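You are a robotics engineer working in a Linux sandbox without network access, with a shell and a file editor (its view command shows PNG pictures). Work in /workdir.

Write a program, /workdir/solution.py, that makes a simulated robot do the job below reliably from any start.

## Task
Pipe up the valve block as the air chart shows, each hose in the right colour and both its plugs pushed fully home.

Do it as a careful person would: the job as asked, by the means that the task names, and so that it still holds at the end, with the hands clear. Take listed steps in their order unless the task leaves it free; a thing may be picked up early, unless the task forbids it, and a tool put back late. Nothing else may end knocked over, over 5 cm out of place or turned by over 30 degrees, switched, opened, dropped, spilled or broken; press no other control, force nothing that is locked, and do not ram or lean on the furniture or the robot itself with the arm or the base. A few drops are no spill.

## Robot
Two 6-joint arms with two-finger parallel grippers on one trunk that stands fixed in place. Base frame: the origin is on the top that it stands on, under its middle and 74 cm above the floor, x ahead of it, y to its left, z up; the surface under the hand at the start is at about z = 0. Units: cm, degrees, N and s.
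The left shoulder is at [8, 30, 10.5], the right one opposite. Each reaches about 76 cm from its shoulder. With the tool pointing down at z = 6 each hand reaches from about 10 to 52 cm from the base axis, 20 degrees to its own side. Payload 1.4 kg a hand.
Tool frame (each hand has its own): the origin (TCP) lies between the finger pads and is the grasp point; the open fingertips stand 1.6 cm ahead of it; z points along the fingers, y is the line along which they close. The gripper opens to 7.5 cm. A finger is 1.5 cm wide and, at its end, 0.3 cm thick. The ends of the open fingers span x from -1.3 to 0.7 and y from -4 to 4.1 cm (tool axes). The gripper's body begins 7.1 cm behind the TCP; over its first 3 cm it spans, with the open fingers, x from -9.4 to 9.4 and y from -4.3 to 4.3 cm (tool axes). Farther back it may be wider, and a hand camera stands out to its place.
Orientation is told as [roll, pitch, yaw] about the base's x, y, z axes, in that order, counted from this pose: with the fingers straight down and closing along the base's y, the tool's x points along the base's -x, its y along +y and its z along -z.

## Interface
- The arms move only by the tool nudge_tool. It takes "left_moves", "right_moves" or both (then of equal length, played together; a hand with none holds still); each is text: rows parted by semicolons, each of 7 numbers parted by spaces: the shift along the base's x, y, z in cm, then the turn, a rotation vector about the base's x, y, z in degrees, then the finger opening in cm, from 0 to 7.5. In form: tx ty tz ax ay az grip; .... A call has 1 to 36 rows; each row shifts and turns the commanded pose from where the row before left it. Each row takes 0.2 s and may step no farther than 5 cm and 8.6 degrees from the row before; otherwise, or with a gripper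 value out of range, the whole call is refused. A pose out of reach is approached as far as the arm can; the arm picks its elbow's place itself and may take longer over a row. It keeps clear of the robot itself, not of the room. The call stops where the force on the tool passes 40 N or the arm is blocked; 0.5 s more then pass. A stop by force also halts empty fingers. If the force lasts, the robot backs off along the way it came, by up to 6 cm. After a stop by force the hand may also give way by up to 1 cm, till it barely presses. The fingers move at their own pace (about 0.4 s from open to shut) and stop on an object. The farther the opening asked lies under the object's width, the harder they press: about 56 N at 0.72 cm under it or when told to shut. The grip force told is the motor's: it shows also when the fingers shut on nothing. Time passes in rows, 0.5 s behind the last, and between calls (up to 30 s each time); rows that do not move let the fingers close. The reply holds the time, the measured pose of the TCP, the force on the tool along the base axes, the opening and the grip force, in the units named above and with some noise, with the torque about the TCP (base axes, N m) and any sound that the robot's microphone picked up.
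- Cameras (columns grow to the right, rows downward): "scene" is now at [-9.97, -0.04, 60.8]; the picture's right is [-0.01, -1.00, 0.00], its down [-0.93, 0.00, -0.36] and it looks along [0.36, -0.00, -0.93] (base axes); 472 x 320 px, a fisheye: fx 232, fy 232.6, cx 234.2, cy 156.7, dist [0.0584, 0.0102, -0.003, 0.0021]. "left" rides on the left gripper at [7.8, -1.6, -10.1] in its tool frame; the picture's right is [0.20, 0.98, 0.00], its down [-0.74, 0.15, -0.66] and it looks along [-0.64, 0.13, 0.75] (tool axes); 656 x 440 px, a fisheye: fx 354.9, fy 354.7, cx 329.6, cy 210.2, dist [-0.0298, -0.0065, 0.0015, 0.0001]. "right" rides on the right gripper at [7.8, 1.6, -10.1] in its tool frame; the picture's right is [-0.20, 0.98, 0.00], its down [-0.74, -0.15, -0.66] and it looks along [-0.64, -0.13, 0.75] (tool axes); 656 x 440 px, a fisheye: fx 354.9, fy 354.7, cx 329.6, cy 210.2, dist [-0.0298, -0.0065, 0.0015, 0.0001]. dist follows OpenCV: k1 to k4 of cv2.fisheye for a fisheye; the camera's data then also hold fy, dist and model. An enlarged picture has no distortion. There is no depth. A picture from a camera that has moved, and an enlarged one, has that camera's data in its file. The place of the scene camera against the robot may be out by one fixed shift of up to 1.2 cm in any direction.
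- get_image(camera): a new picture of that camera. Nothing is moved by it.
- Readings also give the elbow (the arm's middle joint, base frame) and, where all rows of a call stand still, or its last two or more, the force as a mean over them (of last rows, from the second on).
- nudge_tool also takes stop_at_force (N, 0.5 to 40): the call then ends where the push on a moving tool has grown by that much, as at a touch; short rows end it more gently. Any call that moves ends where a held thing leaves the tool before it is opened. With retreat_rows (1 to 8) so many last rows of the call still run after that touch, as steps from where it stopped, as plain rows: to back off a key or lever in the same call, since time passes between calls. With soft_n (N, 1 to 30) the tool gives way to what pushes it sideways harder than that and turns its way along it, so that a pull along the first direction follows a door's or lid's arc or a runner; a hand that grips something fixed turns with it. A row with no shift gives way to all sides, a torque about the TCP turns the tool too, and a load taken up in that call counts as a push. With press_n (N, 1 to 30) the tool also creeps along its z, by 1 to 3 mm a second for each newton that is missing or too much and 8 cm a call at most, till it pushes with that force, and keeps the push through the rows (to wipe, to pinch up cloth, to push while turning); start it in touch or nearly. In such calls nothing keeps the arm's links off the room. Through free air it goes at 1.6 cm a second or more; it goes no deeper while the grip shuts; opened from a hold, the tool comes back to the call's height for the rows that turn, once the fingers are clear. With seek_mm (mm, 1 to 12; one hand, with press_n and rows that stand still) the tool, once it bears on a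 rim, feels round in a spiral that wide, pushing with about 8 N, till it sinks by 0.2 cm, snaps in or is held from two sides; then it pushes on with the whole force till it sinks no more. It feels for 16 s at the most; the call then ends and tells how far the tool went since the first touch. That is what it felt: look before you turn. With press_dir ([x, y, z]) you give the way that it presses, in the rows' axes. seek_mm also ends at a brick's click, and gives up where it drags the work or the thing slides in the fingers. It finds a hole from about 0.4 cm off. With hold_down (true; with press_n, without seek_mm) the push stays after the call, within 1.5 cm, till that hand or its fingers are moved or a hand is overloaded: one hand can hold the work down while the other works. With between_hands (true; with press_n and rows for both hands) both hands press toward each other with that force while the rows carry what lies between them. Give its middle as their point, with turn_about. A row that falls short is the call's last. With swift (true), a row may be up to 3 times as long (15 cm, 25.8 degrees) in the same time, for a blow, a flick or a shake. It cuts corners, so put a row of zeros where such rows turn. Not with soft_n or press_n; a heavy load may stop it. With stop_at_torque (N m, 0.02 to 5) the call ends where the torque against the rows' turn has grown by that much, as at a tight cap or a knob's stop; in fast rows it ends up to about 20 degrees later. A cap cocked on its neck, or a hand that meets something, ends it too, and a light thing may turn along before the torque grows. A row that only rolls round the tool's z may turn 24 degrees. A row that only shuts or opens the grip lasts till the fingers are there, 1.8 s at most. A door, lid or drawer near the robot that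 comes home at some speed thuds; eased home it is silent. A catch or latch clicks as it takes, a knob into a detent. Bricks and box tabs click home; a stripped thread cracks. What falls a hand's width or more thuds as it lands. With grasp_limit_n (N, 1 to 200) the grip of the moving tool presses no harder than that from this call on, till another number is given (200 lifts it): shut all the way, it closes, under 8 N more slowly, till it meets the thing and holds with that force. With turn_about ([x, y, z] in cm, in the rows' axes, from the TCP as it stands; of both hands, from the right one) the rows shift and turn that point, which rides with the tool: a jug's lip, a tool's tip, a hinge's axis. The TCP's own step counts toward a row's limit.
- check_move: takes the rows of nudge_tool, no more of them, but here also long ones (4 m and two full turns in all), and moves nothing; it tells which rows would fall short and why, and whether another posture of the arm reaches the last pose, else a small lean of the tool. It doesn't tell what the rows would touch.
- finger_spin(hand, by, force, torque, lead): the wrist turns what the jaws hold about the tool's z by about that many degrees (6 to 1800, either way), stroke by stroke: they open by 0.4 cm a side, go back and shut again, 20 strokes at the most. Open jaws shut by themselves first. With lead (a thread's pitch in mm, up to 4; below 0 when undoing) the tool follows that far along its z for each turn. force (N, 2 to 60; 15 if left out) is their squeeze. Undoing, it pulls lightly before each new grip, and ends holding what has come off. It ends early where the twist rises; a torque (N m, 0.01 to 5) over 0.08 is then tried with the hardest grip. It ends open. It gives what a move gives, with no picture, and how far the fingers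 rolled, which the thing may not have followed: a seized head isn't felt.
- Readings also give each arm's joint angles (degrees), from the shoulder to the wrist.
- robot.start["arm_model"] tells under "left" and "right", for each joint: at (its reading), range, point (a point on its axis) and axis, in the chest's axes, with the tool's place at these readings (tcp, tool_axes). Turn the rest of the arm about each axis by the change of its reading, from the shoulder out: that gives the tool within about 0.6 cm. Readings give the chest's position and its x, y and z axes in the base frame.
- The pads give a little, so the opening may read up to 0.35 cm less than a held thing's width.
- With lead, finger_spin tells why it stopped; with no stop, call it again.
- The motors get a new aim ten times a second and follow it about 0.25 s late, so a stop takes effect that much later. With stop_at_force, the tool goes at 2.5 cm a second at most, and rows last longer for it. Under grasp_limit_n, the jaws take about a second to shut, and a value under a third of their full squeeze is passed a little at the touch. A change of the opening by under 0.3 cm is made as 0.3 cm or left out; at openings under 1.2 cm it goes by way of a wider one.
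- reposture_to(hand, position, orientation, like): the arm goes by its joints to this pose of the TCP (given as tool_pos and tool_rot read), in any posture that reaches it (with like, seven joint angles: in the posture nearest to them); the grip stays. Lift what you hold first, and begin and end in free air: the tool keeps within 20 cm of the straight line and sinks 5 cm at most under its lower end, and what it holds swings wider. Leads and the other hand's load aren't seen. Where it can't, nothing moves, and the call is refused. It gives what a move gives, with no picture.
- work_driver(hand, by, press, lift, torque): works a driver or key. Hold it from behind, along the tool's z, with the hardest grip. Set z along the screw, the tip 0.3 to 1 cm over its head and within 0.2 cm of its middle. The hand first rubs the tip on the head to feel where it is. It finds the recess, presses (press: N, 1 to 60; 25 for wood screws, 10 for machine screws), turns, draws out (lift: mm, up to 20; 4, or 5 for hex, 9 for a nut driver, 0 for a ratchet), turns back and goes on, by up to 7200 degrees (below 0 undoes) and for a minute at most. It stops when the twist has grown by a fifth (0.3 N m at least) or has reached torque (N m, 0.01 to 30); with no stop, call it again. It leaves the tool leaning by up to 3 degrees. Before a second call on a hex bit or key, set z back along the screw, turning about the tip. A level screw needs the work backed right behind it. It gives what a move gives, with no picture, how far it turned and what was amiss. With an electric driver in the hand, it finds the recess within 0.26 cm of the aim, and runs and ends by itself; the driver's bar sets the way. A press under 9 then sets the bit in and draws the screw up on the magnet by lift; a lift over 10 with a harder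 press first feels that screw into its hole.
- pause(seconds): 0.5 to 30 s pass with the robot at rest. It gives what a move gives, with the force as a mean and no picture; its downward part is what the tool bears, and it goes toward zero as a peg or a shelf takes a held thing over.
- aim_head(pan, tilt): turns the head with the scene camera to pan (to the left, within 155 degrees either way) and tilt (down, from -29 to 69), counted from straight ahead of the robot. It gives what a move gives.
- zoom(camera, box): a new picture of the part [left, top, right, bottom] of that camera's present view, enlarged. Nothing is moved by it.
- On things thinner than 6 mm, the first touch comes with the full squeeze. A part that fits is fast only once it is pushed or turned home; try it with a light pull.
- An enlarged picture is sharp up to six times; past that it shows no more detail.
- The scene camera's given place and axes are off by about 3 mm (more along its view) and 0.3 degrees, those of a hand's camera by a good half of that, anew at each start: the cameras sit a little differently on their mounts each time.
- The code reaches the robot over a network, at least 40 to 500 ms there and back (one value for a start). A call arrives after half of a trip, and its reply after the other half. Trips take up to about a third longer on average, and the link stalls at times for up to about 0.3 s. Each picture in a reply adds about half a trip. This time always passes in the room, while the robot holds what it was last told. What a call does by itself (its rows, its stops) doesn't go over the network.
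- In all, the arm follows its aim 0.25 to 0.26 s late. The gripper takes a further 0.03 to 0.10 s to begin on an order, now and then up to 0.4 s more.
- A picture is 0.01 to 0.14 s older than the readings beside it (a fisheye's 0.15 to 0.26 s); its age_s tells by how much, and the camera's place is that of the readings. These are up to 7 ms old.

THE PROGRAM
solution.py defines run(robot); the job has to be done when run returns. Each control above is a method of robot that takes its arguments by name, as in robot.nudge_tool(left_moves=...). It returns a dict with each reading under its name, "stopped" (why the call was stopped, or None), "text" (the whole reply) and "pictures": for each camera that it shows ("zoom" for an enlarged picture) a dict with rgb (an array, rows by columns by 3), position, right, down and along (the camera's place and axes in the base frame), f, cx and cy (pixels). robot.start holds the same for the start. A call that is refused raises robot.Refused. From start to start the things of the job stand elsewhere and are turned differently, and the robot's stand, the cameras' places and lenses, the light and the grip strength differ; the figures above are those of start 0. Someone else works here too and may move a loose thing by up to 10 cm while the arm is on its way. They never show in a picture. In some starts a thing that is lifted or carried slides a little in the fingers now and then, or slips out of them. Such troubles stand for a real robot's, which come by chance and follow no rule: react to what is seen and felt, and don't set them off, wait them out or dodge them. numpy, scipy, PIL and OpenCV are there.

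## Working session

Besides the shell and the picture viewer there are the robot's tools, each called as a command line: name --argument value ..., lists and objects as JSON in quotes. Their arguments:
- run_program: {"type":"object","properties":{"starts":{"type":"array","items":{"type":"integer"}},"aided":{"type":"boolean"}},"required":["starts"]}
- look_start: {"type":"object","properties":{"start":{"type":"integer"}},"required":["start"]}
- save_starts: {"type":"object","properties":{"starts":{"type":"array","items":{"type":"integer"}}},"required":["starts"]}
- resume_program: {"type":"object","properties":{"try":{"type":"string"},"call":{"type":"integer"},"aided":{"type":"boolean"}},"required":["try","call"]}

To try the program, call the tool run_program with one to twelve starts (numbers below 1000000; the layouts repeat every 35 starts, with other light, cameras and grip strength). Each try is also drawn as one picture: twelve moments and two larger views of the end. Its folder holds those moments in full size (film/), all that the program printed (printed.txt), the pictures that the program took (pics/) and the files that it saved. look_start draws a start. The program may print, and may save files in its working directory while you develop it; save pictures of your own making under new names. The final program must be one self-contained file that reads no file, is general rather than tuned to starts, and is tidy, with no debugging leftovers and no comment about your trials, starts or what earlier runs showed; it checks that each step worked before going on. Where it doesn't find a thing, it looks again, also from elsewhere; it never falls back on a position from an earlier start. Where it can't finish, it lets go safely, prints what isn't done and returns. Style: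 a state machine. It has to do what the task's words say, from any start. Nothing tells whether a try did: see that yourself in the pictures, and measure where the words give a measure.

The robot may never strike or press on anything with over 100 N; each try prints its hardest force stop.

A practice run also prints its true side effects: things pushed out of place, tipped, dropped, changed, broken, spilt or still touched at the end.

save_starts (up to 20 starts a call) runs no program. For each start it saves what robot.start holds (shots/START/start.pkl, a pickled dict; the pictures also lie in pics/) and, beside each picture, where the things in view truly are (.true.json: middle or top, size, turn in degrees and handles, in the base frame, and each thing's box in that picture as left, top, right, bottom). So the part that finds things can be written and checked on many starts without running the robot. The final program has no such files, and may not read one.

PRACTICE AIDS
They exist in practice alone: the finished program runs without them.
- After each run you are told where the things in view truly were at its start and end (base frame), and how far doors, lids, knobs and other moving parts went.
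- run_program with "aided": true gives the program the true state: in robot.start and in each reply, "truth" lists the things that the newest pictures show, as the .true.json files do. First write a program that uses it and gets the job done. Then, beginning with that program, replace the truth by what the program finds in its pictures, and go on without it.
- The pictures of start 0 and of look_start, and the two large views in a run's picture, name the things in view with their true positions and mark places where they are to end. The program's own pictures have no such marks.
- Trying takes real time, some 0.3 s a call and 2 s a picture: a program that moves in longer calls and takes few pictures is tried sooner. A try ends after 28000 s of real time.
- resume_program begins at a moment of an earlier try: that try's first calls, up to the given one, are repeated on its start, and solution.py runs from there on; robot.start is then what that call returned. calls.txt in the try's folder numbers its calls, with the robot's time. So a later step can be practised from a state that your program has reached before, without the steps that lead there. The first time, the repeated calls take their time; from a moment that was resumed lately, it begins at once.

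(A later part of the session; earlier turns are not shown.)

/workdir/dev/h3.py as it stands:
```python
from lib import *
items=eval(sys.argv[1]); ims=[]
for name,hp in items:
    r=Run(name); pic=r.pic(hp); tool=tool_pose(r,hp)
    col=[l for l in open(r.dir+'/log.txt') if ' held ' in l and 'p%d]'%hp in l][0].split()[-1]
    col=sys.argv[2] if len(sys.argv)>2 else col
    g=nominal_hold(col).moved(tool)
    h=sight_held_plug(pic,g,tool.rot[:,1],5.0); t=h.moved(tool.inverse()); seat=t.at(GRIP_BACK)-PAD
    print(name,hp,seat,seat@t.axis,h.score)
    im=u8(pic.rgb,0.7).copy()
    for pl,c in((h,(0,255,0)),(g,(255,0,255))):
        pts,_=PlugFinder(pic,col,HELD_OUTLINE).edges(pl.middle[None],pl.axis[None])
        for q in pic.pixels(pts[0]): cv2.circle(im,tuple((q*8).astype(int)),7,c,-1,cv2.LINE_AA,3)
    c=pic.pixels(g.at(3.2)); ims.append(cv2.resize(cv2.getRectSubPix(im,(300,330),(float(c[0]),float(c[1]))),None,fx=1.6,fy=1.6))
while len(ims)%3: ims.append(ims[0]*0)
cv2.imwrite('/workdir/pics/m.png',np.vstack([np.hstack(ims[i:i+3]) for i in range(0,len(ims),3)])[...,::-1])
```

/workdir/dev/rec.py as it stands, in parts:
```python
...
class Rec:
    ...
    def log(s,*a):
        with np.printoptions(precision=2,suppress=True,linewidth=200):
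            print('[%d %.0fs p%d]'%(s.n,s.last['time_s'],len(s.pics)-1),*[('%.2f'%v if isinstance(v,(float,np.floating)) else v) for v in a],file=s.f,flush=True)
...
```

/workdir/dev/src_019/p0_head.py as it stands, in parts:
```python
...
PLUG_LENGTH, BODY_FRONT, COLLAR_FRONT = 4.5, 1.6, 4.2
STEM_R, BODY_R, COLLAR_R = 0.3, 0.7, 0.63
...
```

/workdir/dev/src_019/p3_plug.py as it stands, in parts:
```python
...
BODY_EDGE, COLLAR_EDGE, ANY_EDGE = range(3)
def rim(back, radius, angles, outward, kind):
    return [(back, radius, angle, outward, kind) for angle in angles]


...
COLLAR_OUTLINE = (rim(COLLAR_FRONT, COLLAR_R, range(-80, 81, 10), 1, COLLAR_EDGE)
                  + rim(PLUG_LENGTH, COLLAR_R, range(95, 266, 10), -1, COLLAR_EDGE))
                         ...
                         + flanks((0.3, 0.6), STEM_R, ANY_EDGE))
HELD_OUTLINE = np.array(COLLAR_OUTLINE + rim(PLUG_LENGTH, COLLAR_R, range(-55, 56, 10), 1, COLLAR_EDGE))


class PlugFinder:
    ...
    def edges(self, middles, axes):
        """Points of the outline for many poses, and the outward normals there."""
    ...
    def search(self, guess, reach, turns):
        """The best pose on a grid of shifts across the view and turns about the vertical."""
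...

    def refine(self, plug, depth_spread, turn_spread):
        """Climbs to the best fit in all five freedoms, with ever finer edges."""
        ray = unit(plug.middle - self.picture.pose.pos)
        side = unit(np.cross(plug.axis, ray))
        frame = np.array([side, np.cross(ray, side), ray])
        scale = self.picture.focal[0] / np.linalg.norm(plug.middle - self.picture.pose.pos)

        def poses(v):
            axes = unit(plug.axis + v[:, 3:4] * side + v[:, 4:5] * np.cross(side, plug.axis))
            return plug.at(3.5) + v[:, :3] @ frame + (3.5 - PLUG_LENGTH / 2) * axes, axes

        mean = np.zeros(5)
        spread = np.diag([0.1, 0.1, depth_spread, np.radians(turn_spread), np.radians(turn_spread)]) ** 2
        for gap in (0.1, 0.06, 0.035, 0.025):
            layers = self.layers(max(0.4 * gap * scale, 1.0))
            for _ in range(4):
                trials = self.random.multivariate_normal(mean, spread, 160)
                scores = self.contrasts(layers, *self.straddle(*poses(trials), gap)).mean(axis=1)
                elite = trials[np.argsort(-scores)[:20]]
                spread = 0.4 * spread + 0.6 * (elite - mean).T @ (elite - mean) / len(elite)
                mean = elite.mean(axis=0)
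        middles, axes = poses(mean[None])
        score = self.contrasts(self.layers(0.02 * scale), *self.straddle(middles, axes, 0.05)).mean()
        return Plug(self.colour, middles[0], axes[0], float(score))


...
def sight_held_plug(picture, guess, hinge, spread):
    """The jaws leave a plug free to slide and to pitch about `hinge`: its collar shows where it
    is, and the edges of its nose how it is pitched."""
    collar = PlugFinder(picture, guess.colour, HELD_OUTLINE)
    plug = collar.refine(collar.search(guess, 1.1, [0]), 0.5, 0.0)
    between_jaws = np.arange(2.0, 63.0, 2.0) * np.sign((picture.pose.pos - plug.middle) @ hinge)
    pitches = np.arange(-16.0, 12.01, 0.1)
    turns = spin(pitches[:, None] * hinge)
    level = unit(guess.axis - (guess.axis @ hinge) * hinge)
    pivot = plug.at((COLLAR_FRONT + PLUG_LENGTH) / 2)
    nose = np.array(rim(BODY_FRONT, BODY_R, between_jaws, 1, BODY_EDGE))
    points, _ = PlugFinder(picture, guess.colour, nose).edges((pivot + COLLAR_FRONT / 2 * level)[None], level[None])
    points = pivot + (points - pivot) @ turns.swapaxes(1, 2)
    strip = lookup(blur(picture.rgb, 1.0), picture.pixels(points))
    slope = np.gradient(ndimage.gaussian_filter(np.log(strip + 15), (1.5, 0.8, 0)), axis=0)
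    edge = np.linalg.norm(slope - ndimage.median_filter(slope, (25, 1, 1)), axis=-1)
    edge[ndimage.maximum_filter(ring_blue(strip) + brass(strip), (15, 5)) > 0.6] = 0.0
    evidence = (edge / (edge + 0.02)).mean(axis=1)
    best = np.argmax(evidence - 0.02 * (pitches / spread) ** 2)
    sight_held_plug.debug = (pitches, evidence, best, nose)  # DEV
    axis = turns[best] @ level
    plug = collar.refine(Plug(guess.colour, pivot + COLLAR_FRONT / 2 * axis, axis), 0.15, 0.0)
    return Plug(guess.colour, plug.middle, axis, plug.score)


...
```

```bash
cd /workdir/dev; python - <<'EOF'
import re
p='src/p3_plug.py'; s=open(p).read()
s=s.replace('''HELD_OUTLINE = np.array(COLLAR_OUTLINE + rim(PLUG_LENGTH, COLLAR_R, range(-55, 56, 10), 1, COLLAR_EDGE))
''','''HELD_OUTLINE = np.array(rim(COLLAR_FRONT, COLLAR_R, range(-64, 65, 8), 1, COLLAR_EDGE)
                        + rim(PLUG_LENGTH, COLLAR_R, range(116, 245, 8), -1, COLLAR_EDGE)
                        + rim(PLUG_LENGTH, COLLAR_R, range(-55, 56, 10), 1, COLLAR_EDGE))
''')
s=s.replace('''    def refine(self, plug, depth_spread, turn_spread):
        """Climbs to the best fit in all five freedoms, with ever finer edges."""''','''    def refine(self, plug, depth_spread, turn_spread, anchor=0.0):
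        """Climbs to the best fit in all five freedoms, with ever finer edges.
        Where faint edges leave the depth open, `anchor` keeps it near the guess."""''')
s=s.replace('''                elite = trials[np.argsort(-scores)[:20]]''','''                elite = trials[np.argsort(anchor * trials[:, 2] ** 2 - scores)[:20]]''')
s=s.replace("collar.refine(collar.search(guess, 1.1, [0]), 0.5, 0.0)","collar.refine(collar.search(guess, 1.1, [0]), 0.5, 0.0, anchor=0.05)")
s=s.replace("pivot + COLLAR_FRONT / 2 * axis, axis), 0.15, 0.0)","pivot + COLLAR_FRONT / 2 * axis, axis), 0.15, 0.0, anchor=0.05)")
open(p,'w').write(s)
EOF
time python heldtest2.py
```

```text
blue
   141
   mean
   [-0.11 -0.    0.05 -0.06 -0.07 -0.17 -0.01  0.55]
   std
   [0.09 0.04 0.04 0.16 0.15 0.16 0.13 0.03]
   min
   [-0.29 -0.1  -0.14 -0.4  -0.38 -0.68 -0.54  0.39]
   max
   [0.4  0.08 0.17 0.7  0.22 0.15 0.36 0.59]
orange
   143
   mean
   [-0.13  0.06  0.06 -0.09 -0.05 -0.2  -0.02  0.61]
   std
   [0.05 0.03 0.03 0.15 0.12 0.16 0.11 0.02]
   min
   [-0.32 -0.03 -0.09 -0.45 -0.3  -0.83 -0.42  0.52]
   max
   [0.06 0.16 0.21 0.52 0.17 0.12 0.53 0.64]
white
   69
   mean
   [-0.06  0.03  0.05  0.02 -0.06 -0.18 -0.01  0.54]
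   std
   [0.07 0.05 0.04 0.15 0.12 0.16 0.1  0.04]
   min
   [-0.27 -0.09 -0.08 -0.33 -0.29 -0.66 -0.24  0.42]
   max
   [0.18 0.11 0.12 0.3  0.14 0.29 0.19 0.64]
[[ 0.56  0.4   0.61  0.32  0.31  0.55  0.63  0.52  0.63  0.57]
 [-0.1  -0.13 -0.   -0.12 -0.14 -0.06 -0.04 -0.09 -0.06 -0.05]
 [-0.17 -0.15 -0.22 -0.18 -0.16 -0.27 -0.22 -0.27 -0.25 -0.25]]
real	2m26.020s
user	2m20.323s
sys	0m5.520s
```

```bash
cd /workdir/dev; for s in 46 76; do grep -E "MOVE|SNAG|TRUE" ../runs/019_start$s/log.txt | cut -c1-230 | tail -n $([ $s = 46 ] && echo 46 || echo 20); echo; done
```

```text
[510 825s p218]   TRUE b(16.2,35.7,0.7) b(36.8,18.0,4.5) b(36.8,8.0,4.5) b(11.2,-2.0,0.7) o(36.8,-4.0,4.5) o(36.8,-8.0,4.5) o(36.8,-18.0,4.5) o(36.8,-23.0,4.5) w(16.0,4.5,0.7) w(36.9,-33.5,4.5)
[510 825s p218] MOVE fit 0.00 right white [16.2   4.75  0.7 ] 90.00 port 4 (0, 0) grip [16.2   2.97  1.57] [90. 38.  0.] goal [30.03  0.16  5.37] laid None
[567 916s p242]   TRUE b(16.2,35.7,0.7) b(36.8,18.0,4.5) b(36.8,8.0,4.5) b(11.2,-2.0,0.7) o(36.8,-4.0,4.5) o(36.8,-8.0,4.5) o(36.8,-18.0,4.5) o(36.8,-23.0,4.5) w(36.8,0.0,4.5) w(36.8,-33.5,4.5)
[567 916s p242] MOVE fit 0.04 left blue [11.26 -1.73  0.7 ] -105.00 port 3 (0, 0) grip [11.72 -0.01  1.57] [-105.   38.    0.] goal [30.04  4.16  5.37] laid None
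[624 1005s p266]   TRUE b(14.5,30.0,0.7) b(36.8,18.0,4.5) b(36.8,8.0,4.5) b(36.8,4.0,4.5) o(36.8,-4.0,4.5) o(36.8,-8.0,4.5) o(36.8,-18.0,4.5) o(36.8,-23.0,4.5) w(36.8,0.0,4.5) w(36.8,-33.5,4.5)
[624 1005s p266] MOVE shift 3.64 right blue [14.66 30.53  0.7 ] 105.00 port None (0.0, 0.0) grip [16.87 23.39  1.02] [107.92  36.     0.  ] goal [25.07 22.49  1.92] laid [27.93 30.33  0.7 ]
[643 1056s p273]   TRUE b(25.2,29.9,0.6) b(36.8,18.0,4.5) b(36.8,8.0,4.5) b(36.8,4.0,4.5) o(36.8,-4.0,4.5) o(36.8,-8.0,4.5) o(36.8,-18.0,4.5) o(36.8,-23.0,4.5) w(36.8,0.0,4.5) w(36.8,-33.5,4.5)
[643 1056s p273] MOVE fit 0.25 left blue [25.67 30.28  0.7 ] 60.00 port 0 (0, 0) grip [24.79 28.74  1.57] [60. 38.  0.] goal [30.07 25.16  5.37] laid None
[723 1171s p305]   TRUE b(36.3,25.0,4.5) b(36.8,18.0,4.5) b(36.8,8.0,4.5) b(36.8,4.0,4.5) o(36.8,-4.0,4.5) o(36.8,-8.0,4.5) o(36.8,-18.0,4.5) o(36.8,-23.0,4.5) w(36.8,0.0,4.5) w(36.8,-33.5,4.5)
[723 1171s p305] MOVE shift 4.93 left blue [38.75 25.93  0.7 ] -7.50 port None (0.0, 0.0) grip [31.28 24.95  1.02] [26.92 36.    0.  ] goal [25.07 22.49  1.92] laid [27.93 30.33  0.7 ]
[732 1195s p306] SNAG stopped in row 2 (left hand): the force on the tool changed by as much as was asked; the commanded pose now lies on the row's line, as far along as the tool got 
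[743 1210s p312]   TRUE b(36.2,24.9,4.4) b(36.8,18.0,4.5) b(36.8,8.0,4.5) b(36.8,4.0,4.5) o(36.8,-4.0,4.5) o(36.8,-8.0,4.5) o(36.8,-18.0,4.5) o(36.8,-23.0,4.5) w(36.8,0.0,4.5) w(36.8,-33.5,4.5)
[743 1210s p312] MOVE shift 6.86 left blue [38.75 25.73  0.7 ] -7.50 port None (0.0, 0.0) grip [28.54 22.8   1.02] [35.92 36.    0.  ] goal [ 21.63 -11.     1.92] laid [ 20.57 -22.9    0.7 ]
[752 1236s p313] SNAG stopped in row 3 (left hand): the force on the tool changed by as much as was asked; the commanded pose now lies on the row's line, as far along as the tool got 
[763 1253s p319]   TRUE b(36.1,24.9,4.4) b(36.8,18.0,4.5) b(36.8,8.0,4.5) b(36.8,4.0,4.5) o(36.8,-4.0,4.5) o(36.8,-8.0,4.5) o(36.8,-18.0,4.5) o(36.8,-23.0,4.5) w(36.8,0.0,4.5) w(36.8,-33.5,4.5)
[763 1253s p319] MOVE shift 11.41 left blue [38.75 25.73  0.7 ] -7.50 port None (0.0, 0.0) grip [28.32 22.05  1.02] [37.42 36.    0.  ] goal [15.47 -7.84  1.92] laid [  7.01 -16.28   0.7 ]
[772 1279s p320] SNAG stopped in row 3 (left hand): the force on the tool changed by as much as was asked; the commanded pose now lies on the row's line, as far along as the tool got 
[783 1296s p326]   TRUE b(36.1,24.9,4.4) b(36.8,18.0,4.5) b(36.8,8.0,4.5) b(36.8,4.0,4.5) o(36.8,-4.0,4.5) o(36.8,-8.0,4.5) o(36.8,-18.0,4.5) o(36.8,-23.0,4.5) w(36.8,0.0,4.5) w(36.8,-33.5,4.5)
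[783 1296s p326] MOVE shift 13.96 left blue [38.75 25.73  0.7 ] -7.50 port None (0.0, 0.0) grip [24.33 14.5   1.18] [-82.56   8.     0.  ] goal [22.23  4.72  2.08] laid [36.65 15.95  0.7 ]
[792 1327s p327] SNAG stopped in row 11 (left hand): the force on the tool changed by as much as was asked; the commanded pose now lies on the row's line, as far along as the tool got 
[803 1346s p333]   TRUE b(36.1,25.0,4.4) b(36.8,18.0,4.5) b(36.8,8.0,4.5) b(36.8,4.0,4.5) o(36.8,-4.0,4.5) o(36.8,-8.0,4.5) o(36.8,-18.0,4.5) o(36.8,-23.0,4.5) w(36.8,0.0,4.5) w(36.8,-33.5,4.5)
[803 1346s p333] MOVE shift 14.18 left blue [38.75 25.73  0.7 ] -7.50 port None (0.0, 0.0) grip [31.37 24.16  1.02] [35.92 36.    0.  ] goal [20.16 -5.97  1.92] laid [ 15.98 -13.19   0.7 ]
[812 1371s p334] SNAG stopped in row 3 (left hand): the force on the tool changed by as much as was asked; the commanded pose now lies on the row's line, as far along as the tool got 
[823 1387s p340]   TRUE b(36.1,25.0,4.4) b(36.8,18.0,4.5) b(36.8,8.0,4.5) b(36.8,4.0,4.5) o(36.8,-4.0,4.5) o(36.8,-8.0,4.5) o(36.8,-18.0,4.5) o(36.8,-23.0,4.5) w(36.8,0.0,4.5) w(36.8,-33.5,4.5)
[823 1387s p340] MOVE shift 15.66 right blue [38.75 25.73  0.7 ] -7.50 port None (0.0, 0.0) grip [28.58 21.8   1.02] [41.92 36.    0.  ] goal [23.83 19.11  1.92] laid [27.93 30.33  0.7 ]
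[832 1416s p341] SNAG stopped in row 3 (right hand): the force on the tool changed by as much as was asked; the commanded pose now lies on the row's line, as far along as the tool got 
[843 1435s p347]   TRUE b(36.1,24.9,4.5) b(36.8,18.0,4.5) b(36.8,8.0,4.5) b(36.8,4.0,4.5) o(36.8,-4.0,4.5) o(36.8,-8.0,4.5) o(36.8,-18.0,4.5) o(36.8,-23.0,4.5) w(36.8,0.0,4.5) w(36.8,-33.5,4.5)
[843 1435s p347] MOVE shift 20.86 right blue [38.75 25.73  0.7 ] -7.50 port None (0.0, 0.0) grip [24.18 13.68  1.02] [94.45 36.    0.  ] goal [19.56  9.85  1.92] laid [34.12 21.9   0.7 ]
[852 1465s p348] SNAG stopped in row 7 (right hand): the force on the tool changed by as much as was asked; the commanded pose now lies on the row's line, as far along as the tool got 
[863 1484s p354]   TRUE b(36.0,24.9,4.5) b(36.8,18.0,4.5) b(36.8,8.0,4.5) b(36.8,4.0,4.5) o(36.8,-4.0,4.5) o(36.8,-8.0,4.5) o(36.8,-18.0,4.5) o(36.8,-23.0,4.5) w(36.8,0.0,4.5) w(36.8,-33.5,4.5)
[863 1484s p354] MOVE shift 22.32 left blue [38.75 25.73  0.7 ] -7.50 port None (0.0, 0.0) grip [31.39 23.8   1.02] [35.92 36.    0.  ] goal [ 18.32 -13.91   1.92] laid [ 15.45 -21.75   0.7 ]
[872 1509s p355] SNAG stopped in row 3 (left hand): the force on the tool changed by as much as was asked; the commanded pose now lies on the row's line, as far along as the tool got 
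[883 1525s p361]   TRUE b(36.0,24.9,4.5) b(36.8,18.0,4.5) b(36.8,8.0,4.5) b(36.8,4.0,4.5) o(36.8,-4.0,4.5) o(36.8,-8.0,4.5) o(36.8,-18.0,4.5) o(36.8,-23.0,4.5) w(36.8,0.0,4.5) w(36.8,-33.5,4.5)
[883 1525s p361] MOVE shift 23.29 left blue [38.75 25.73  0.7 ] -7.50 port None (0.0, 0.0) grip [25.98 19.76  1.15] [41.92 22.    0.  ] goal [17.75 -5.56  2.05] laid [  7.01 -16.28   0.7 ]
[892 1553s p362] SNAG stopped in row 5 (left hand): the force on the tool changed by as much as was asked; the commanded pose now lies on the row's line, as far along as the tool got 
[903 1571s p368]   TRUE b(35.9,24.9,4.5) b(36.8,18.0,4.5) b(36.8,8.0,4.5) b(36.8,4.0,4.5) o(36.8,-4.0,4.5) o(36.8,-8.0,4.5) o(36.8,-18.0,4.5) o(36.8,-23.0,4.5) w(36.8,0.0,4.5) w(36.8,-33.5,4.5)
[903 1571s p368] MOVE shift 24.57 left blue [38.75 26.2   0.7 ] 0.00 port None (0.0, 0.0) grip [25.87 11.82  1.18] [-65.04   8.     0.  ] goal [25.54  1.82  2.08] laid [38.43 16.21  0.7 ]
[912 1604s p369] SNAG the hand did not arrive 
[913 1613s p369] SNAG the hand did not arrive 
[923 1627s p375]   TRUE b(35.9,24.9,4.5) b(36.8,18.0,4.5) b(36.8,8.0,4.5) b(36.8,4.0,4.5) o(36.8,-4.0,4.5) o(36.8,-8.0,4.5) o(36.8,-18.0,4.5) o(36.8,-23.0,4.5) w(36.8,0.0,4.5) w(36.8,-33.5,4.5)
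[923 1627s p375] MOVE shift 26.55 right blue [38.75 26.2   0.7 ] 0.00 port None (0.0, 0.0) grip [29.64 20.95  1.02] [47.92 36.    0.  ] goal [23.83 19.11  1.92] laid [27.93 30.33  0.7 ]
[932 1656s p376] SNAG stopped in row 4 (right hand): the force on the tool changed by as much as was asked; the commanded pose now lies on the row's line, as far along as the tool got 
[943 1674s p382]   TRUE b(34.7,24.3,0.8) b(36.8,18.0,4.5) b(36.8,8.0,4.5) b(36.8,4.0,4.5) o(36.8,-4.0,4.5) o(36.8,-8.0,4.5) o(36.8,-18.0,4.5) o(36.8,-23.0,4.5) w(36.8,0.0,4.5) w(36.8,-33.5,4.5)
[943 1674s p382] MOVE shift 22.46 left blue [35.55 24.47  0.7 ] 7.50 port None (0.0, 0.0) grip [25.   14.94  1.15] [-117.08   22.      0.  ] goal [17.58  8.23  2.05] laid [28.13 17.77  0.7 ]
[962 1723s p389]   TRUE b(24.8,20.3,0.7) b(36.8,18.0,4.5) b(36.8,8.0,4.5) b(36.8,4.0,4.5) o(36.8,-4.0,4.5) o(36.8,-8.0,4.5) o(36.8,-18.0,4.5) o(36.8,-23.0,4.5) w(36.8,0.0,4.5) w(36.8,-33.5,4.5)
[962 1723s p389] MOVE fit 3.98 left blue [25.44 20.73  0.7 ] 37.50 port 0 (0, 0) grip [24.03 19.65  1.57] [37.5 38.   0. ] goal [30.07 25.16  5.37] laid None

[470 718s p203]   TRUE b(26.3,42.0,0.7) b(36.8,25.0,4.5) b(35.5,5.6,0.7) b(36.8,4.0,4.5) o(36.8,-4.0,4.5) o(36.8,-8.0,4.5) o(36.8,-18.0,4.5) o(36.8,-23.0,4.5) w(36.8,0.0,4.5) w(36.8,-33.5,4.5)
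[470 718s p203] MOVE shift 2.03 left blue [26.73 43.08  0.7 ] 120.00 port None (0.0, 0.0) grip [28.97 38.31  1.18] [-72.   8.   0.] goal [21.41 42.98  2.08] laid [18.   47.08  0.7 ]
[489 760s p210]   TRUE b(18.1,45.5,0.6) b(36.8,25.0,4.5) b(35.0,12.6,0.9) b(36.8,4.0,4.5) o(36.8,-4.0,4.5) o(36.8,-8.0,4.5) o(36.8,-18.0,4.5) o(36.8,-23.0,4.5) w(36.8,0.0,4.5) w(36.8,-33.5,4.5)
[489 760s p210] MOVE fit 0.51 left blue [18.87 46.24  0.7 ] 127.50 port 1 (0, 0) grip [19.95 44.83  1.57] [127.5  38.    0. ] goal [30.72 18.56  5.37] laid None
[540 839s p232]   TRUE b(36.8,25.0,4.5) b(36.9,18.0,4.5) b(36.8,4.0,4.5) b(35.5,-3.8,0.6) o(36.8,-4.0,4.5) o(36.8,-8.0,4.5) o(36.8,-18.0,4.5) o(36.8,-23.0,4.5) w(36.8,0.0,4.5) w(36.8,-33.5,4.5)
[540 839s p232] MOVE shift 13.73 right blue [36.39 -3.19  0.7 ] -45.00 port None (0.0, 0.0) grip [29.58  5.05  1.18] [118.42   8.     0.  ] goal [20.81  3.04  2.08] laid [17.87 -7.9   0.7 ]
[549 868s p233] SNAG stopped in row 10 (right hand): the force on the tool changed by as much as was asked; the commanded pose now lies on the row's line, as far along as the tool got 
[560 887s p239]   TRUE b(36.8,25.0,4.5) b(36.8,18.0,4.5) b(36.8,4.0,4.5) b(35.5,-5.5,0.7) o(36.8,-4.0,4.5) o(36.8,-8.0,4.5) o(36.8,-18.0,4.5) o(36.8,-23.0,4.5) w(36.8,0.0,4.5) w(36.8,-33.5,4.5)
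[560 887s p239] MOVE shift 17.22 right blue [36.33 -4.64  0.7 ] -52.50 port None (0.0, 0.0) grip [31.51  2.22  1.2 ] [115.41   8.   -21.  ] goal [22.72  8.31  2.1 ] laid [24.5  -0.44  0.7 ]
[568 910s p240] SNAG the fingers have missed the hose 
[577 923s p246]   TRUE b(36.8,25.0,4.5) b(36.8,18.0,4.5) b(36.8,4.0,4.5) b(35.7,-5.9,0.6) o(36.8,-4.0,4.5) o(36.8,-8.0,4.5) o(36.8,-18.0,4.5) o(36.8,-23.0,4.5) w(36.8,0.0,4.5) w(36.8,-33.5,4.5)
[577 923s p246] MOVE shift 16.31 left blue [29.07  5.84  0.7 ] 127.50 port None (0.0, 0.0) grip [28.72  8.37  1.02] [-60.08  36.     0.  ] goal [21.76  6.54  1.92] laid [17.87 -7.9   0.7 ]
[586 954s p247] SNAG stopped in row 13 (left hand): the force on the tool changed by as much as was asked; the commanded pose now lies on the row's line, as far along as the tool got 
[597 972s p253]   TRUE b(36.8,25.0,4.5) b(36.8,18.0,4.5) b(36.8,4.0,4.5) b(32.2,-7.9,0.7) o(36.8,-4.0,4.5) o(36.8,-8.0,4.5) o(36.8,-18.0,4.5) o(36.8,-23.0,4.5) w(36.8,0.0,4.5) w(36.8,-33.5,4.5)
[597 972s p253] MOVE shift 12.63 right blue [32.94 -7.33  0.7 ] -75.00 port None (0.0, 0.0) grip [30.72 -0.93  1.18] [112.42   8.     0.  ] goal [19.88 -0.44  2.08] laid [17.87 -7.9   0.7 ]
[605 995s p254] SNAG the fingers have missed the hose 
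[614 1008s p260]   TRUE b(36.8,25.0,4.5) b(36.8,18.0,4.5) b(36.8,4.0,4.5) b(32.6,-8.1,0.7) o(36.8,-4.0,4.5) o(36.8,-8.0,4.5) o(36.8,-18.0,4.5) o(36.8,-23.0,4.5) w(36.8,0.0,4.5) w(36.8,-33.5,4.5)
[614 1008s p260] MOVE shift 17.10 left blue [33.34 -7.73  0.7 ] -75.00 port None (0.0, 0.0) grip [29.96  2.05  1.18] [-78.08   8.     0.  ] goal [19.12  3.5   2.08] laid [14.38 -6.62  0.7 ]
[633 1056s p267]   TRUE b(36.8,25.0,4.5) b(36.8,18.0,4.5) b(36.8,4.0,4.5) b(13.3,-5.6,0.6) o(36.8,-4.0,4.5) o(36.8,-8.0,4.5) o(36.8,-18.0,4.5) o(36.8,-23.0,4.5) w(36.8,0.0,4.5) w(36.8,-33.5,4.5)
[633 1056s p267] MOVE fit 0.08 left blue [14.06 -4.93  0.7 ] -105.00 port 2 (0, 0) grip [14.52 -3.21  1.57] [-105.   38.    0.] goal [30.7   8.56  5.37] laid None
```

```bash
cd /workdir/dev; awk '/^\[643 /,/^\[732 /' ../runs/019_start46/log.txt | grep -v -E "port [1-9] 1|TRUE|support" | cut -c1-200 | tail -n 120; grep "port 0 " ../runs/019_start46/log.txt | grep bore
```

```text
[653 1080s p277]    . left n 5 [24.24, 27.35, 1.78] [-0.4, -36.5, 66.6] F [-0.5, 1.1, 1.9] w 2.03 {'stop_at_force': 5} ["stopped in row 5 (left hand): the force on the tool changed by as much as was a
[653 1080s p277] at grip [0.06 0.13 0.11]
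[654 1081s p277]    . left n 2 [24.27, 27.39, 1.75] [-0.5, -36.5, 67.0] F [-0.39, 0.23, 1.15] w 1.19  
[654 1081s p277] STATE carry
[655 1089s p277]    . left n 17 [29.98, 25.11, 5.44] [0.2, -37.0, 0.0] F [0.8, -0.3, 0.5] w 1.15 {'stop_at_force': 12} 
[655 1089s p277] STATE inspect
[657 1091s p278]    . left n 4 [29.48, 24.83, 4.72] [-2.4, -39.4, 1.9] F [0.94, -0.58, 0.65] w 1.15  
[658 1091s p279] held [-0.29 -0.    0.55] along 0.56 pitch -2.20 0.50 blue
[658 1091s p279] STATE align
[659 1091s p280]    tip [-2.83  0.12 -1.47] tilt [ 0.   -2.19 -0.84] tool [-0.82 37.99  0.45]
[660 1094s p280]    . left n 6 [30.64, 24.61, 6.59] [-3.1, -38.3, 3.3] F [-1.16, -0.06, -1.61] w 1.15  
[661 1094s p281]    tip [-1.76 -0.07  0.35] tilt [ 0.   -1.14  0.19] tool [ 0.19 36.94 -0.13]
[662 1096s p281]    . left n 4 [31.3, 24.64, 6.38] [-3.7, -36.7, 3.9] F [-1.39, 0.0, -1.07] w 1.15  
[663 1096s p282]    tip [-1.16 -0.05  0.01] tilt [-0.    0.43  0.55] tool [ 0.55 35.37 -0.73]
[664 1098s p282]    . left n 3 [31.68, 24.66, 6.36] [-2.8, -36.4, 2.7] F [-1.01, 0.35, -0.53] w 1.15  
[665 1098s p283]    tip [-0.8  -0.13 -0.04] tilt [ 0.    0.83 -0.2 ] tool [-0.2  34.97 -0.1 ]
[666 1099s p283]    . left n 3 [31.85, 24.74, 6.41] [-2.9, -36.7, 3.1] F [-0.81, -0.35, 0.13] w 1.15  
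[667 1099s p284]    tip [-0.63 -0.    0.04] tilt [-0.    0.52  0.11] tool [ 0.11 35.28 -0.17]
[668 1101s p284]    . left n 3 [32.06, 24.72, 6.36] [-2.6, -36.9, 2.6] F [-1.32, 0.3, -0.56] w 1.15  
[669 1101s p285]    tip [-0.42 -0.04 -0.01] tilt [ 0.    0.43 -0.17] tool [-0.17 35.37  0.  ]
[670 1103s p285]    . left n 3 [32.4, 24.67, 6.54] [-2.9, -37.7, 2.9] F [0.29, -0.32, 0.11] w 1.15  
[671 1103s p286]    tip [-0.04 -0.14  0.21] tilt [ 0.   -0.36 -0.16] tool [-0.16 36.16 -0.19]
[672 1104s p286]    . left n 3 [32.31, 24.64, 6.4] [-2.7, -37.5, 2.7] F [0.94, -0.14, 0.44] w 1.15  
[673 1104s p287]    tip [-0.12 -0.07  0.09] tilt [ 0.   -0.21 -0.09] tool [-0.09 36.01 -0.06]
[673 1104s p287] STATE push
[674 1106s p287]    . left n 3 [32.41, 24.71, 6.25] [-2.6, -37.3, 2.8] F [-1.34, 0.01, -0.56] w 1.15  
[674 1106s p287]    bear 0.00 travel 0.08
[675 1108s p287]    . left n 5 [33.02, 24.6, 6.63] [-3.1, -38.7, 3.2] F [-2.13, -0.51, -1.37] w 1.15  
[675 1108s p287]    bear 3.00 travel 0.72
[676 1110s p287]    . left n 6 [33.14, 24.66, 6.48] [-2.9, -37.8, 3.1] F [-10.25, -1.13, 1.29] w 1.15  
[676 1110s p287]    bear 6.00 travel 0.82
[677 1111s p287]    . left n 5 [33.18, 24.65, 6.43] [-2.7, -37.7, 2.9] F [-11.35, 0.34, 3.09] w 1.15  
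[677 1111s p287]    bear 9.00 travel 0.86
[678 1113s p287]    . left n 4 [33.26, 24.67, 6.43] [-2.6, -37.7, 2.6] F [-17.71, -0.33, 3.41] w 1.15  
[678 1113s p287]    bear 11.50 travel 0.94
[679 1113s p288]    tip [ 0.55 -0.14 -0.06] tilt [ 0.    0.16 -0.44] tool [-0.44 35.64  0.18]
[680 1115s p288]    . left n 5 [33.34, 24.7, 6.43] [-3.0, -37.7, 2.9] F [-19.15, -0.51, 2.21] w 1.15  
[680 1115s p288]    bear 14.00 travel 1.02
[681 1116s p288]    . left n 4 [33.38, 24.69, 6.38] [-2.7, -37.7, 2.8] F [-21.07, 0.56, 4.26] w 1.15  
[681 1116s p288]    bear 16.00 travel 1.06
[682 1118s p288]    . left n 4 [33.41, 24.66, 6.4] [-2.6, -37.7, 2.7] F [-23.79, 0.45, 4.26] w 1.15  
[682 1118s p288]    bear 18.00 travel 1.09
[683 1120s p288]    . left n 4 [33.46, 24.65, 6.38] [-2.6, -37.7, 2.7] F [-27.99, 0.86, 6.7] w 1.15  
[683 1120s p288]    bear 20.00 travel 1.14
[684 1120s p289]    tip [ 0.56 -0.14 -0.2 ] tilt [ 0.    0.57 -0.57] tool [-0.58 35.23  0.24]
[685 1124s p289]    . left n 18 [33.07, 24.84, 6.38] [-2.2, -37.0, 2.3] F [-1.03, -0.37, -0.08] w 1.15  
[685 1124s p289]    bear 0.00 travel 0.74
[686 1124s p290]    tip [0.6  0.05 0.03] tilt [ 0.    0.39 -0.27] tool [-0.27 35.41  0.36]
[686 1124s p290] RESULT False 0.60
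[687 1126s p290]    . left n 4 [32.61, 24.85, 6.28] [-2.1, -36.5, 2.1] F [1.61, -0.72, 0.0] w 1.15  
[687 1126s p290]    bear 2.00 travel 0.49
[688 1128s p290]    . left n 5 [31.25, 25.0, 5.93] [-1.5, -34.3, 1.5] F [1.03, 0.1, -0.1] w 1.15  
[688 1128s p290]    bear 4.00 travel 1.90
[689 1129s p290]    . left n 4 [31.35, 24.76, 6.46] [-2.3, -37.2, 1.8] F [0.84, 0.09, 0.45] w 1.15  
[689 1129s p290]    bear 0.00 travel 1.73
[690 1131s p290]    . left n 5 [29.45, 24.67, 6.68] [-2.6, -38.4, 2.0] F [0.7, -0.2, 0.6] w 1.15  
[690 1131s p290] STATE inspect
[692 1133s p291]    . left n 5 [28.46, 24.81, 5.0] [-2.2, -36.4, 2.6] F [-0.19, 0.46, 1.1] w 1.15  
[693 1133s p292] held [-0.22 -0.01  0.53] along 0.50 pitch -0.20 0.51 blue
[693 1133s p292] STATE align
[694 1133s p293]    tip [-4.01  0.25 -1.52] tilt [-0.    2.76  0.22] tool [ 0.2  35.04  0.41]
[695 1136s p293]    . left n 7 [30.19, 24.58, 6.31] [-3.0, -38.6, 3.7] F [-1.04, -0.1, -0.98] w 1.15  
[696 1136s p294]    tip [-2.28 -0.09 -0.09] tilt [-0.    0.61  0.58] tool [ 0.58 37.19 -0.11]
[697 1138s p294]    . left n 5 [31.42, 24.67, 6.42] [-2.6, -39.3, 3.2] F [-1.39, 0.11, -1.11] w 1.15  
[698 1138s p295]    tip [-1.01  0.06  0.1 ] tilt [ 0.   -0.08  0.52] tool [ 0.52 37.88  0.26]
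[699 1140s p295]    . left n 3 [31.97, 24.67, 6.49] [-3.0, -39.5, 3.0] F [-1.74, 0.25, -0.72] w 1.15  
[700 1140s p296]    tip [-0.48 -0.02  0.19] tilt [ 0.   -0.27  0.02] tool [ 0.02 38.07 -0.07]
[700 1140s p296] STATE push
[701 1142s p296]    . left n 4 [32.74, 24.75, 6.49] [-2.9, -39.4, 3.0] F [-1.38, -0.33, -0.57] w 1.15  
[701 1142s p296]    bear 0.00 travel 0.69
[702 1143s p296]    . left n 5 [33.02, 24.82, 6.6] [-3.2, -39.6, 3.1] F [-3.85, -0.01, 0.5] w 1.15  
[702 1143s p296]    bear 3.00 travel 0.97
[703 1145s p296]    . left n 5 [33.09, 24.75, 6.52] [-3.0, -39.4, 3.0] F [-9.35, 1.0, 1.79] w 1.15  
[703 1145s p296]    bear 6.00 travel 1.04
[704 1147s p296]    . left n 5 [33.17, 24.82, 6.43] [-2.9, -39.2, 3.0] F [-12.76, 0.32, 3.04] w 1.15  
[704 1147s p296]    bear 9.00 travel 1.11
[705 1148s p296]    . left n 4 [33.22, 24.82, 6.44] [-2.7, -39.2, 2.7] F [-15.98, 0.48, 4.05] w 1.15  
[705 1148s p296]    bear 11.50 travel 1.16
[706 1148s p297]    tip [ 0.49  0.01 -0.05] tilt [ 0.    0.76 -0.4 ] tool [-0.4  37.04  0.2 ]
[707 1150s p297]    . left n 4 [33.38, 24.81, 6.46] [-2.6, -39.3, 2.8] F [-9.64, 0.73, -4.77] w 1.15  
[707 1150s p297]    bear 14.00 travel 1.32
[708 1152s p297]    . left n 4 [33.73, 24.82, 6.47] [-2.7, -39.8, 3.0] F [-10.22, 0.67, -8.54] w 1.15  
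[708 1152s p297]    bear 16.00 travel 1.68
[709 1153s p297]    . left n 4 [34.33, 24.79, 6.55] [-2.6, -40.5, 3.1] F [-12.91, 2.06, -10.12] w 1.15  
[709 1153s p297]    bear 18.00 travel 2.29
[710 1155s p297]    . left n 5 [34.59, 24.84, 6.54] [-2.4, -40.0, 2.9] F [-24.68, 0.8, -0.07] w 1.15  
[710 1155s p297]    bear 20.00 travel 2.55
[711 1155s p298]    tip [ 1.67  0.07 -0.07] tilt [ 0.    0.36 -0.2 ] tool [-0.2  37.44  0.56]
[712 1159s p298]    . left n 17 [34.17, 24.78, 6.3] [-2.6, -38.9, 2.5] F [-0.51, 0.13, -5.11] w 1.15  
[712 1159s p298]    bear 0.00 travel 2.11
[713 1159s p299]    tip [ 1.67  0.07 -0.08] tilt [ 0.    0.54 -0.21] tool [-0.21 37.26  0.16]
[713 1159s p299] RESULT False 1.67
[713 1159s p299] STATE release
[714 1161s p299]    . left n 2 [34.33, 24.73, 6.5] [-2.8, -39.2, 2.6] F [-1.17, 0.39, -1.1] w 2.76  
[715 1162s p299]    . left n 4 [32.99, 24.47, 8.99] [-3.5, -40.8, 2.2] F [-0.5, 0.5, -1.4] w 2.76  
[715 1162s p299] STATE withdraw
[716 1170s p299]    . left n 36 [-18.98, 58.89, 18.98] [0.4, -29.2, 131.3] F [1.1, -1.8, -0.9] w 2.76  
[717 1171s p299]    . left n 2 [-22.01, 57.71, 18.79] [0.3, -29.1, 135.8] F [1.1, -2.7, -1.7] w 2.76  
[717 1171s p299] STATE check_fittings
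[720 1171s p302] port 0 1.08 bore 0.56 collar 0.63 1.49
[720 1171s p302] STATE survey
[723 1171s p305]   hose white [4, 9] 0
[723 1171s p305]   hose blue [1, 2] 0
[723 1171s p305]   hose orange [5, 8] 0
[723 1171s p305]   hose orange [6, 7] 0
[723 1171s p305]   hose blue [3, (38.7, 25.9, -8, 0.48)] 1
[723 1171s p305] STATE plan
[723 1171s p305] MOVE shift 4.93 left blue [38.75 25.93  0.7 ] -7.50 port None (0.0, 0.0) grip [31.28 24.95  1.02] [26.92 36.    0.  ] goal [25.07 22.49  1.92] laid [27.93 30.33  0.7 ]
[723 1171s p305] STATE approach
[724 1183s p305]    . left n 36 [29.16, 22.33, 14.55] [0.9, -29.0, -7.4] F [0.6, 0.3, -0.1] w 2.76  
[725 1186s p305]    . left n 9 [31.13, 24.96, 6.38] [0.4, -35.5, 25.7] F [-0.4, -0.8, 1.1] w 2.76  
[725 1186s p305] STATE take_hose
[726 1186s p306] offset [2.76 1.02 0.  ] 0.65
[727 1188s p306]    . left n 4 [31.89, 25.25, 3.75] [1.6, -34.1, 25.7] F [-13.0, -3.5, 20.0] w 2.73  
[728 1189s p306]    . left n 16 [31.85, 25.11, 3.67] [1.2, -33.9, 25.5] F [-4.5, -1.3, 5.8] w 2.76 {'stop_at_force': 5} ["stopped in row 3 (left hand): the force on the tool changed by as much as was 
[729 1190s p306]    . left n 2 [31.92, 24.86, 3.65] [0.5, -33.7, 25.7] F [-2.18, -1.58, 2.7] w 1.29  
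[730 1192s p306]    . left n 15 [31.95, 24.74, 3.53] [0.3, -33.7, 25.6] F [-2.7, -0.9, 3.0] w 1.26 {'stop_at_force': 5} ["stopped in row 3 (left hand): the force on the tool changed by as much as was 
[731 1193s p306]    . left n 2 [32.05, 24.45, 3.55] [-0.8, -33.5, 25.7] F [-0.47, -2.65, 1.76] w 0.28  
[731 1193s p306] STATE shift
[732 1195s p306]    . left n 14 [32.03, 24.01, 5.16] [-2.7, -33.7, 26.5] F [6.3, 0.2, -7.0] w 0.28 {'stop_at_force': 12} ["stopped in row 2 (left hand): the force on the tool changed by as much as was
[57 89s p26] port 0 None bore 0.93 collar 0.03 -
[720 1171s p302] port 0 1.08 bore 0.56 collar 0.63 1.49
[1009 1800s p408] port 0 1.64 bore 0.19 collar 0.63 1.49
```

```bash
cd /workdir/dev; python - <<'EOF'
import glob,re,numpy as np
rows=[]
for f in sorted(glob.glob('/workdir/runs/01[6-9]_*/log.txt')):
    for l in open(f):
        m=re.search(r'port (\d) (\S+) bore (\S+) collar (\S+) (\S+)',l)
        if m: rows.append((f[14:25],int(m[1]),None if m[2]=='None' else float(m[2]),float(m[3]),float(m[4]),m[5]))
b=np.array([r[3] for r in rows]); c=np.array([r[4] for r in rows])
print(np.histogram2d(b,c,[np.r_[-1,0.2,0.3,0.4,0.5,0.55,0.6,0.7,0.8,0.85,1.1],np.r_[-1,0.1,0.2,0.3,0.35,0.41,0.45,0.5,0.55,1]])[0].astype(int))
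for r in rows:
    if 0.45<r[3]<0.8 or (r[3]>0.55 and r[4]>0.38): print(r)
EOF
grep -E " held |RESULT|MOVE fit" ../runs/017_start46/log.txt | cut -c1-120 | grep -B3 -A3 "False 0.6"; python h3.py "[('019_start46',279),('019_start46',292),('019_start46',196),('019_start46',206),('019_start86',205),('019_start86',305)]"
```

```text
[[   0    0    0    0    0    0    0    0 3337]
 [   0    0    0    0    0    0    1    0 2278]
 [   0    0    1    1    0    0    0    0   87]
 [   0    0    0    0    0    0    0    0    0]
 [   0    0    0    0    0    0    0    0    0]
 [   0    0    0    0    0    0    0    0    1]
 [   0    0    0    0    0    0    0    0    0]
 [   0    0    0    0    0    0    0    0    0]
 [   0    0    0    0    0    0    0    0    0]
 [ 337    0   56   43    0    0    0    0    0]]
('019_start46', 0, 1.08, 0.56, 0.63, '1.49')
[677 1277s p289] RESULT True 1.55
[704 1334s p302] MOVE fit 1.25 left blue [21.   33.15  0.7 ] 90.00 port 0 (-15, 0) grip [20.82 31.4   1.57] [75. 38.  0.
[719 1372s p308] held [-0.39  0.01  0.67] along 0.71 pitch -2.40 0.48 blue
[743 1401s p317] RESULT False 0.69
[750 1409s p319] held [-0.34  0.01  0.68] along 0.69 pitch -0.00 0.49 blue
[772 1434s p327] RESULT False 0.69
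[779 1443s p329] held [-0.08 -0.1  -0.08] along 0.03 pitch -10.30 0.49 blue
[792 1472s p335] MOVE fit 7.38 left blue [20.8  32.95  0.7 ] 90.00 port 0 (-15, 0) grip [20.62 31.2   1.57] [75. 38.  0.
[807 1510s p341] held [-0.07 -0.11  0.02] along 0.07 pitch -3.90 0.44 blue
019_start46 279 [-0.37  0.06  0.57] 0.6349427327212424 0.4858543872833252
019_start46 292 [-0.32 -0.    0.6 ] 0.6209732273540655 0.48347175121307373
019_start46 196 [-0.01  0.04  0.11] 0.07679749497100184 0.5901944637298584
019_start46 206 [-0.01  0.05  0.11] 0.07663842241099189 0.5407988429069519
019_start86 205 [-0.33 -0.1   0.48] 0.5606601386737425 0.46362781524658203
019_start86 305 [-0.25 -0.09  0.53] 0.5205915133379209 0.4942357540130615
```

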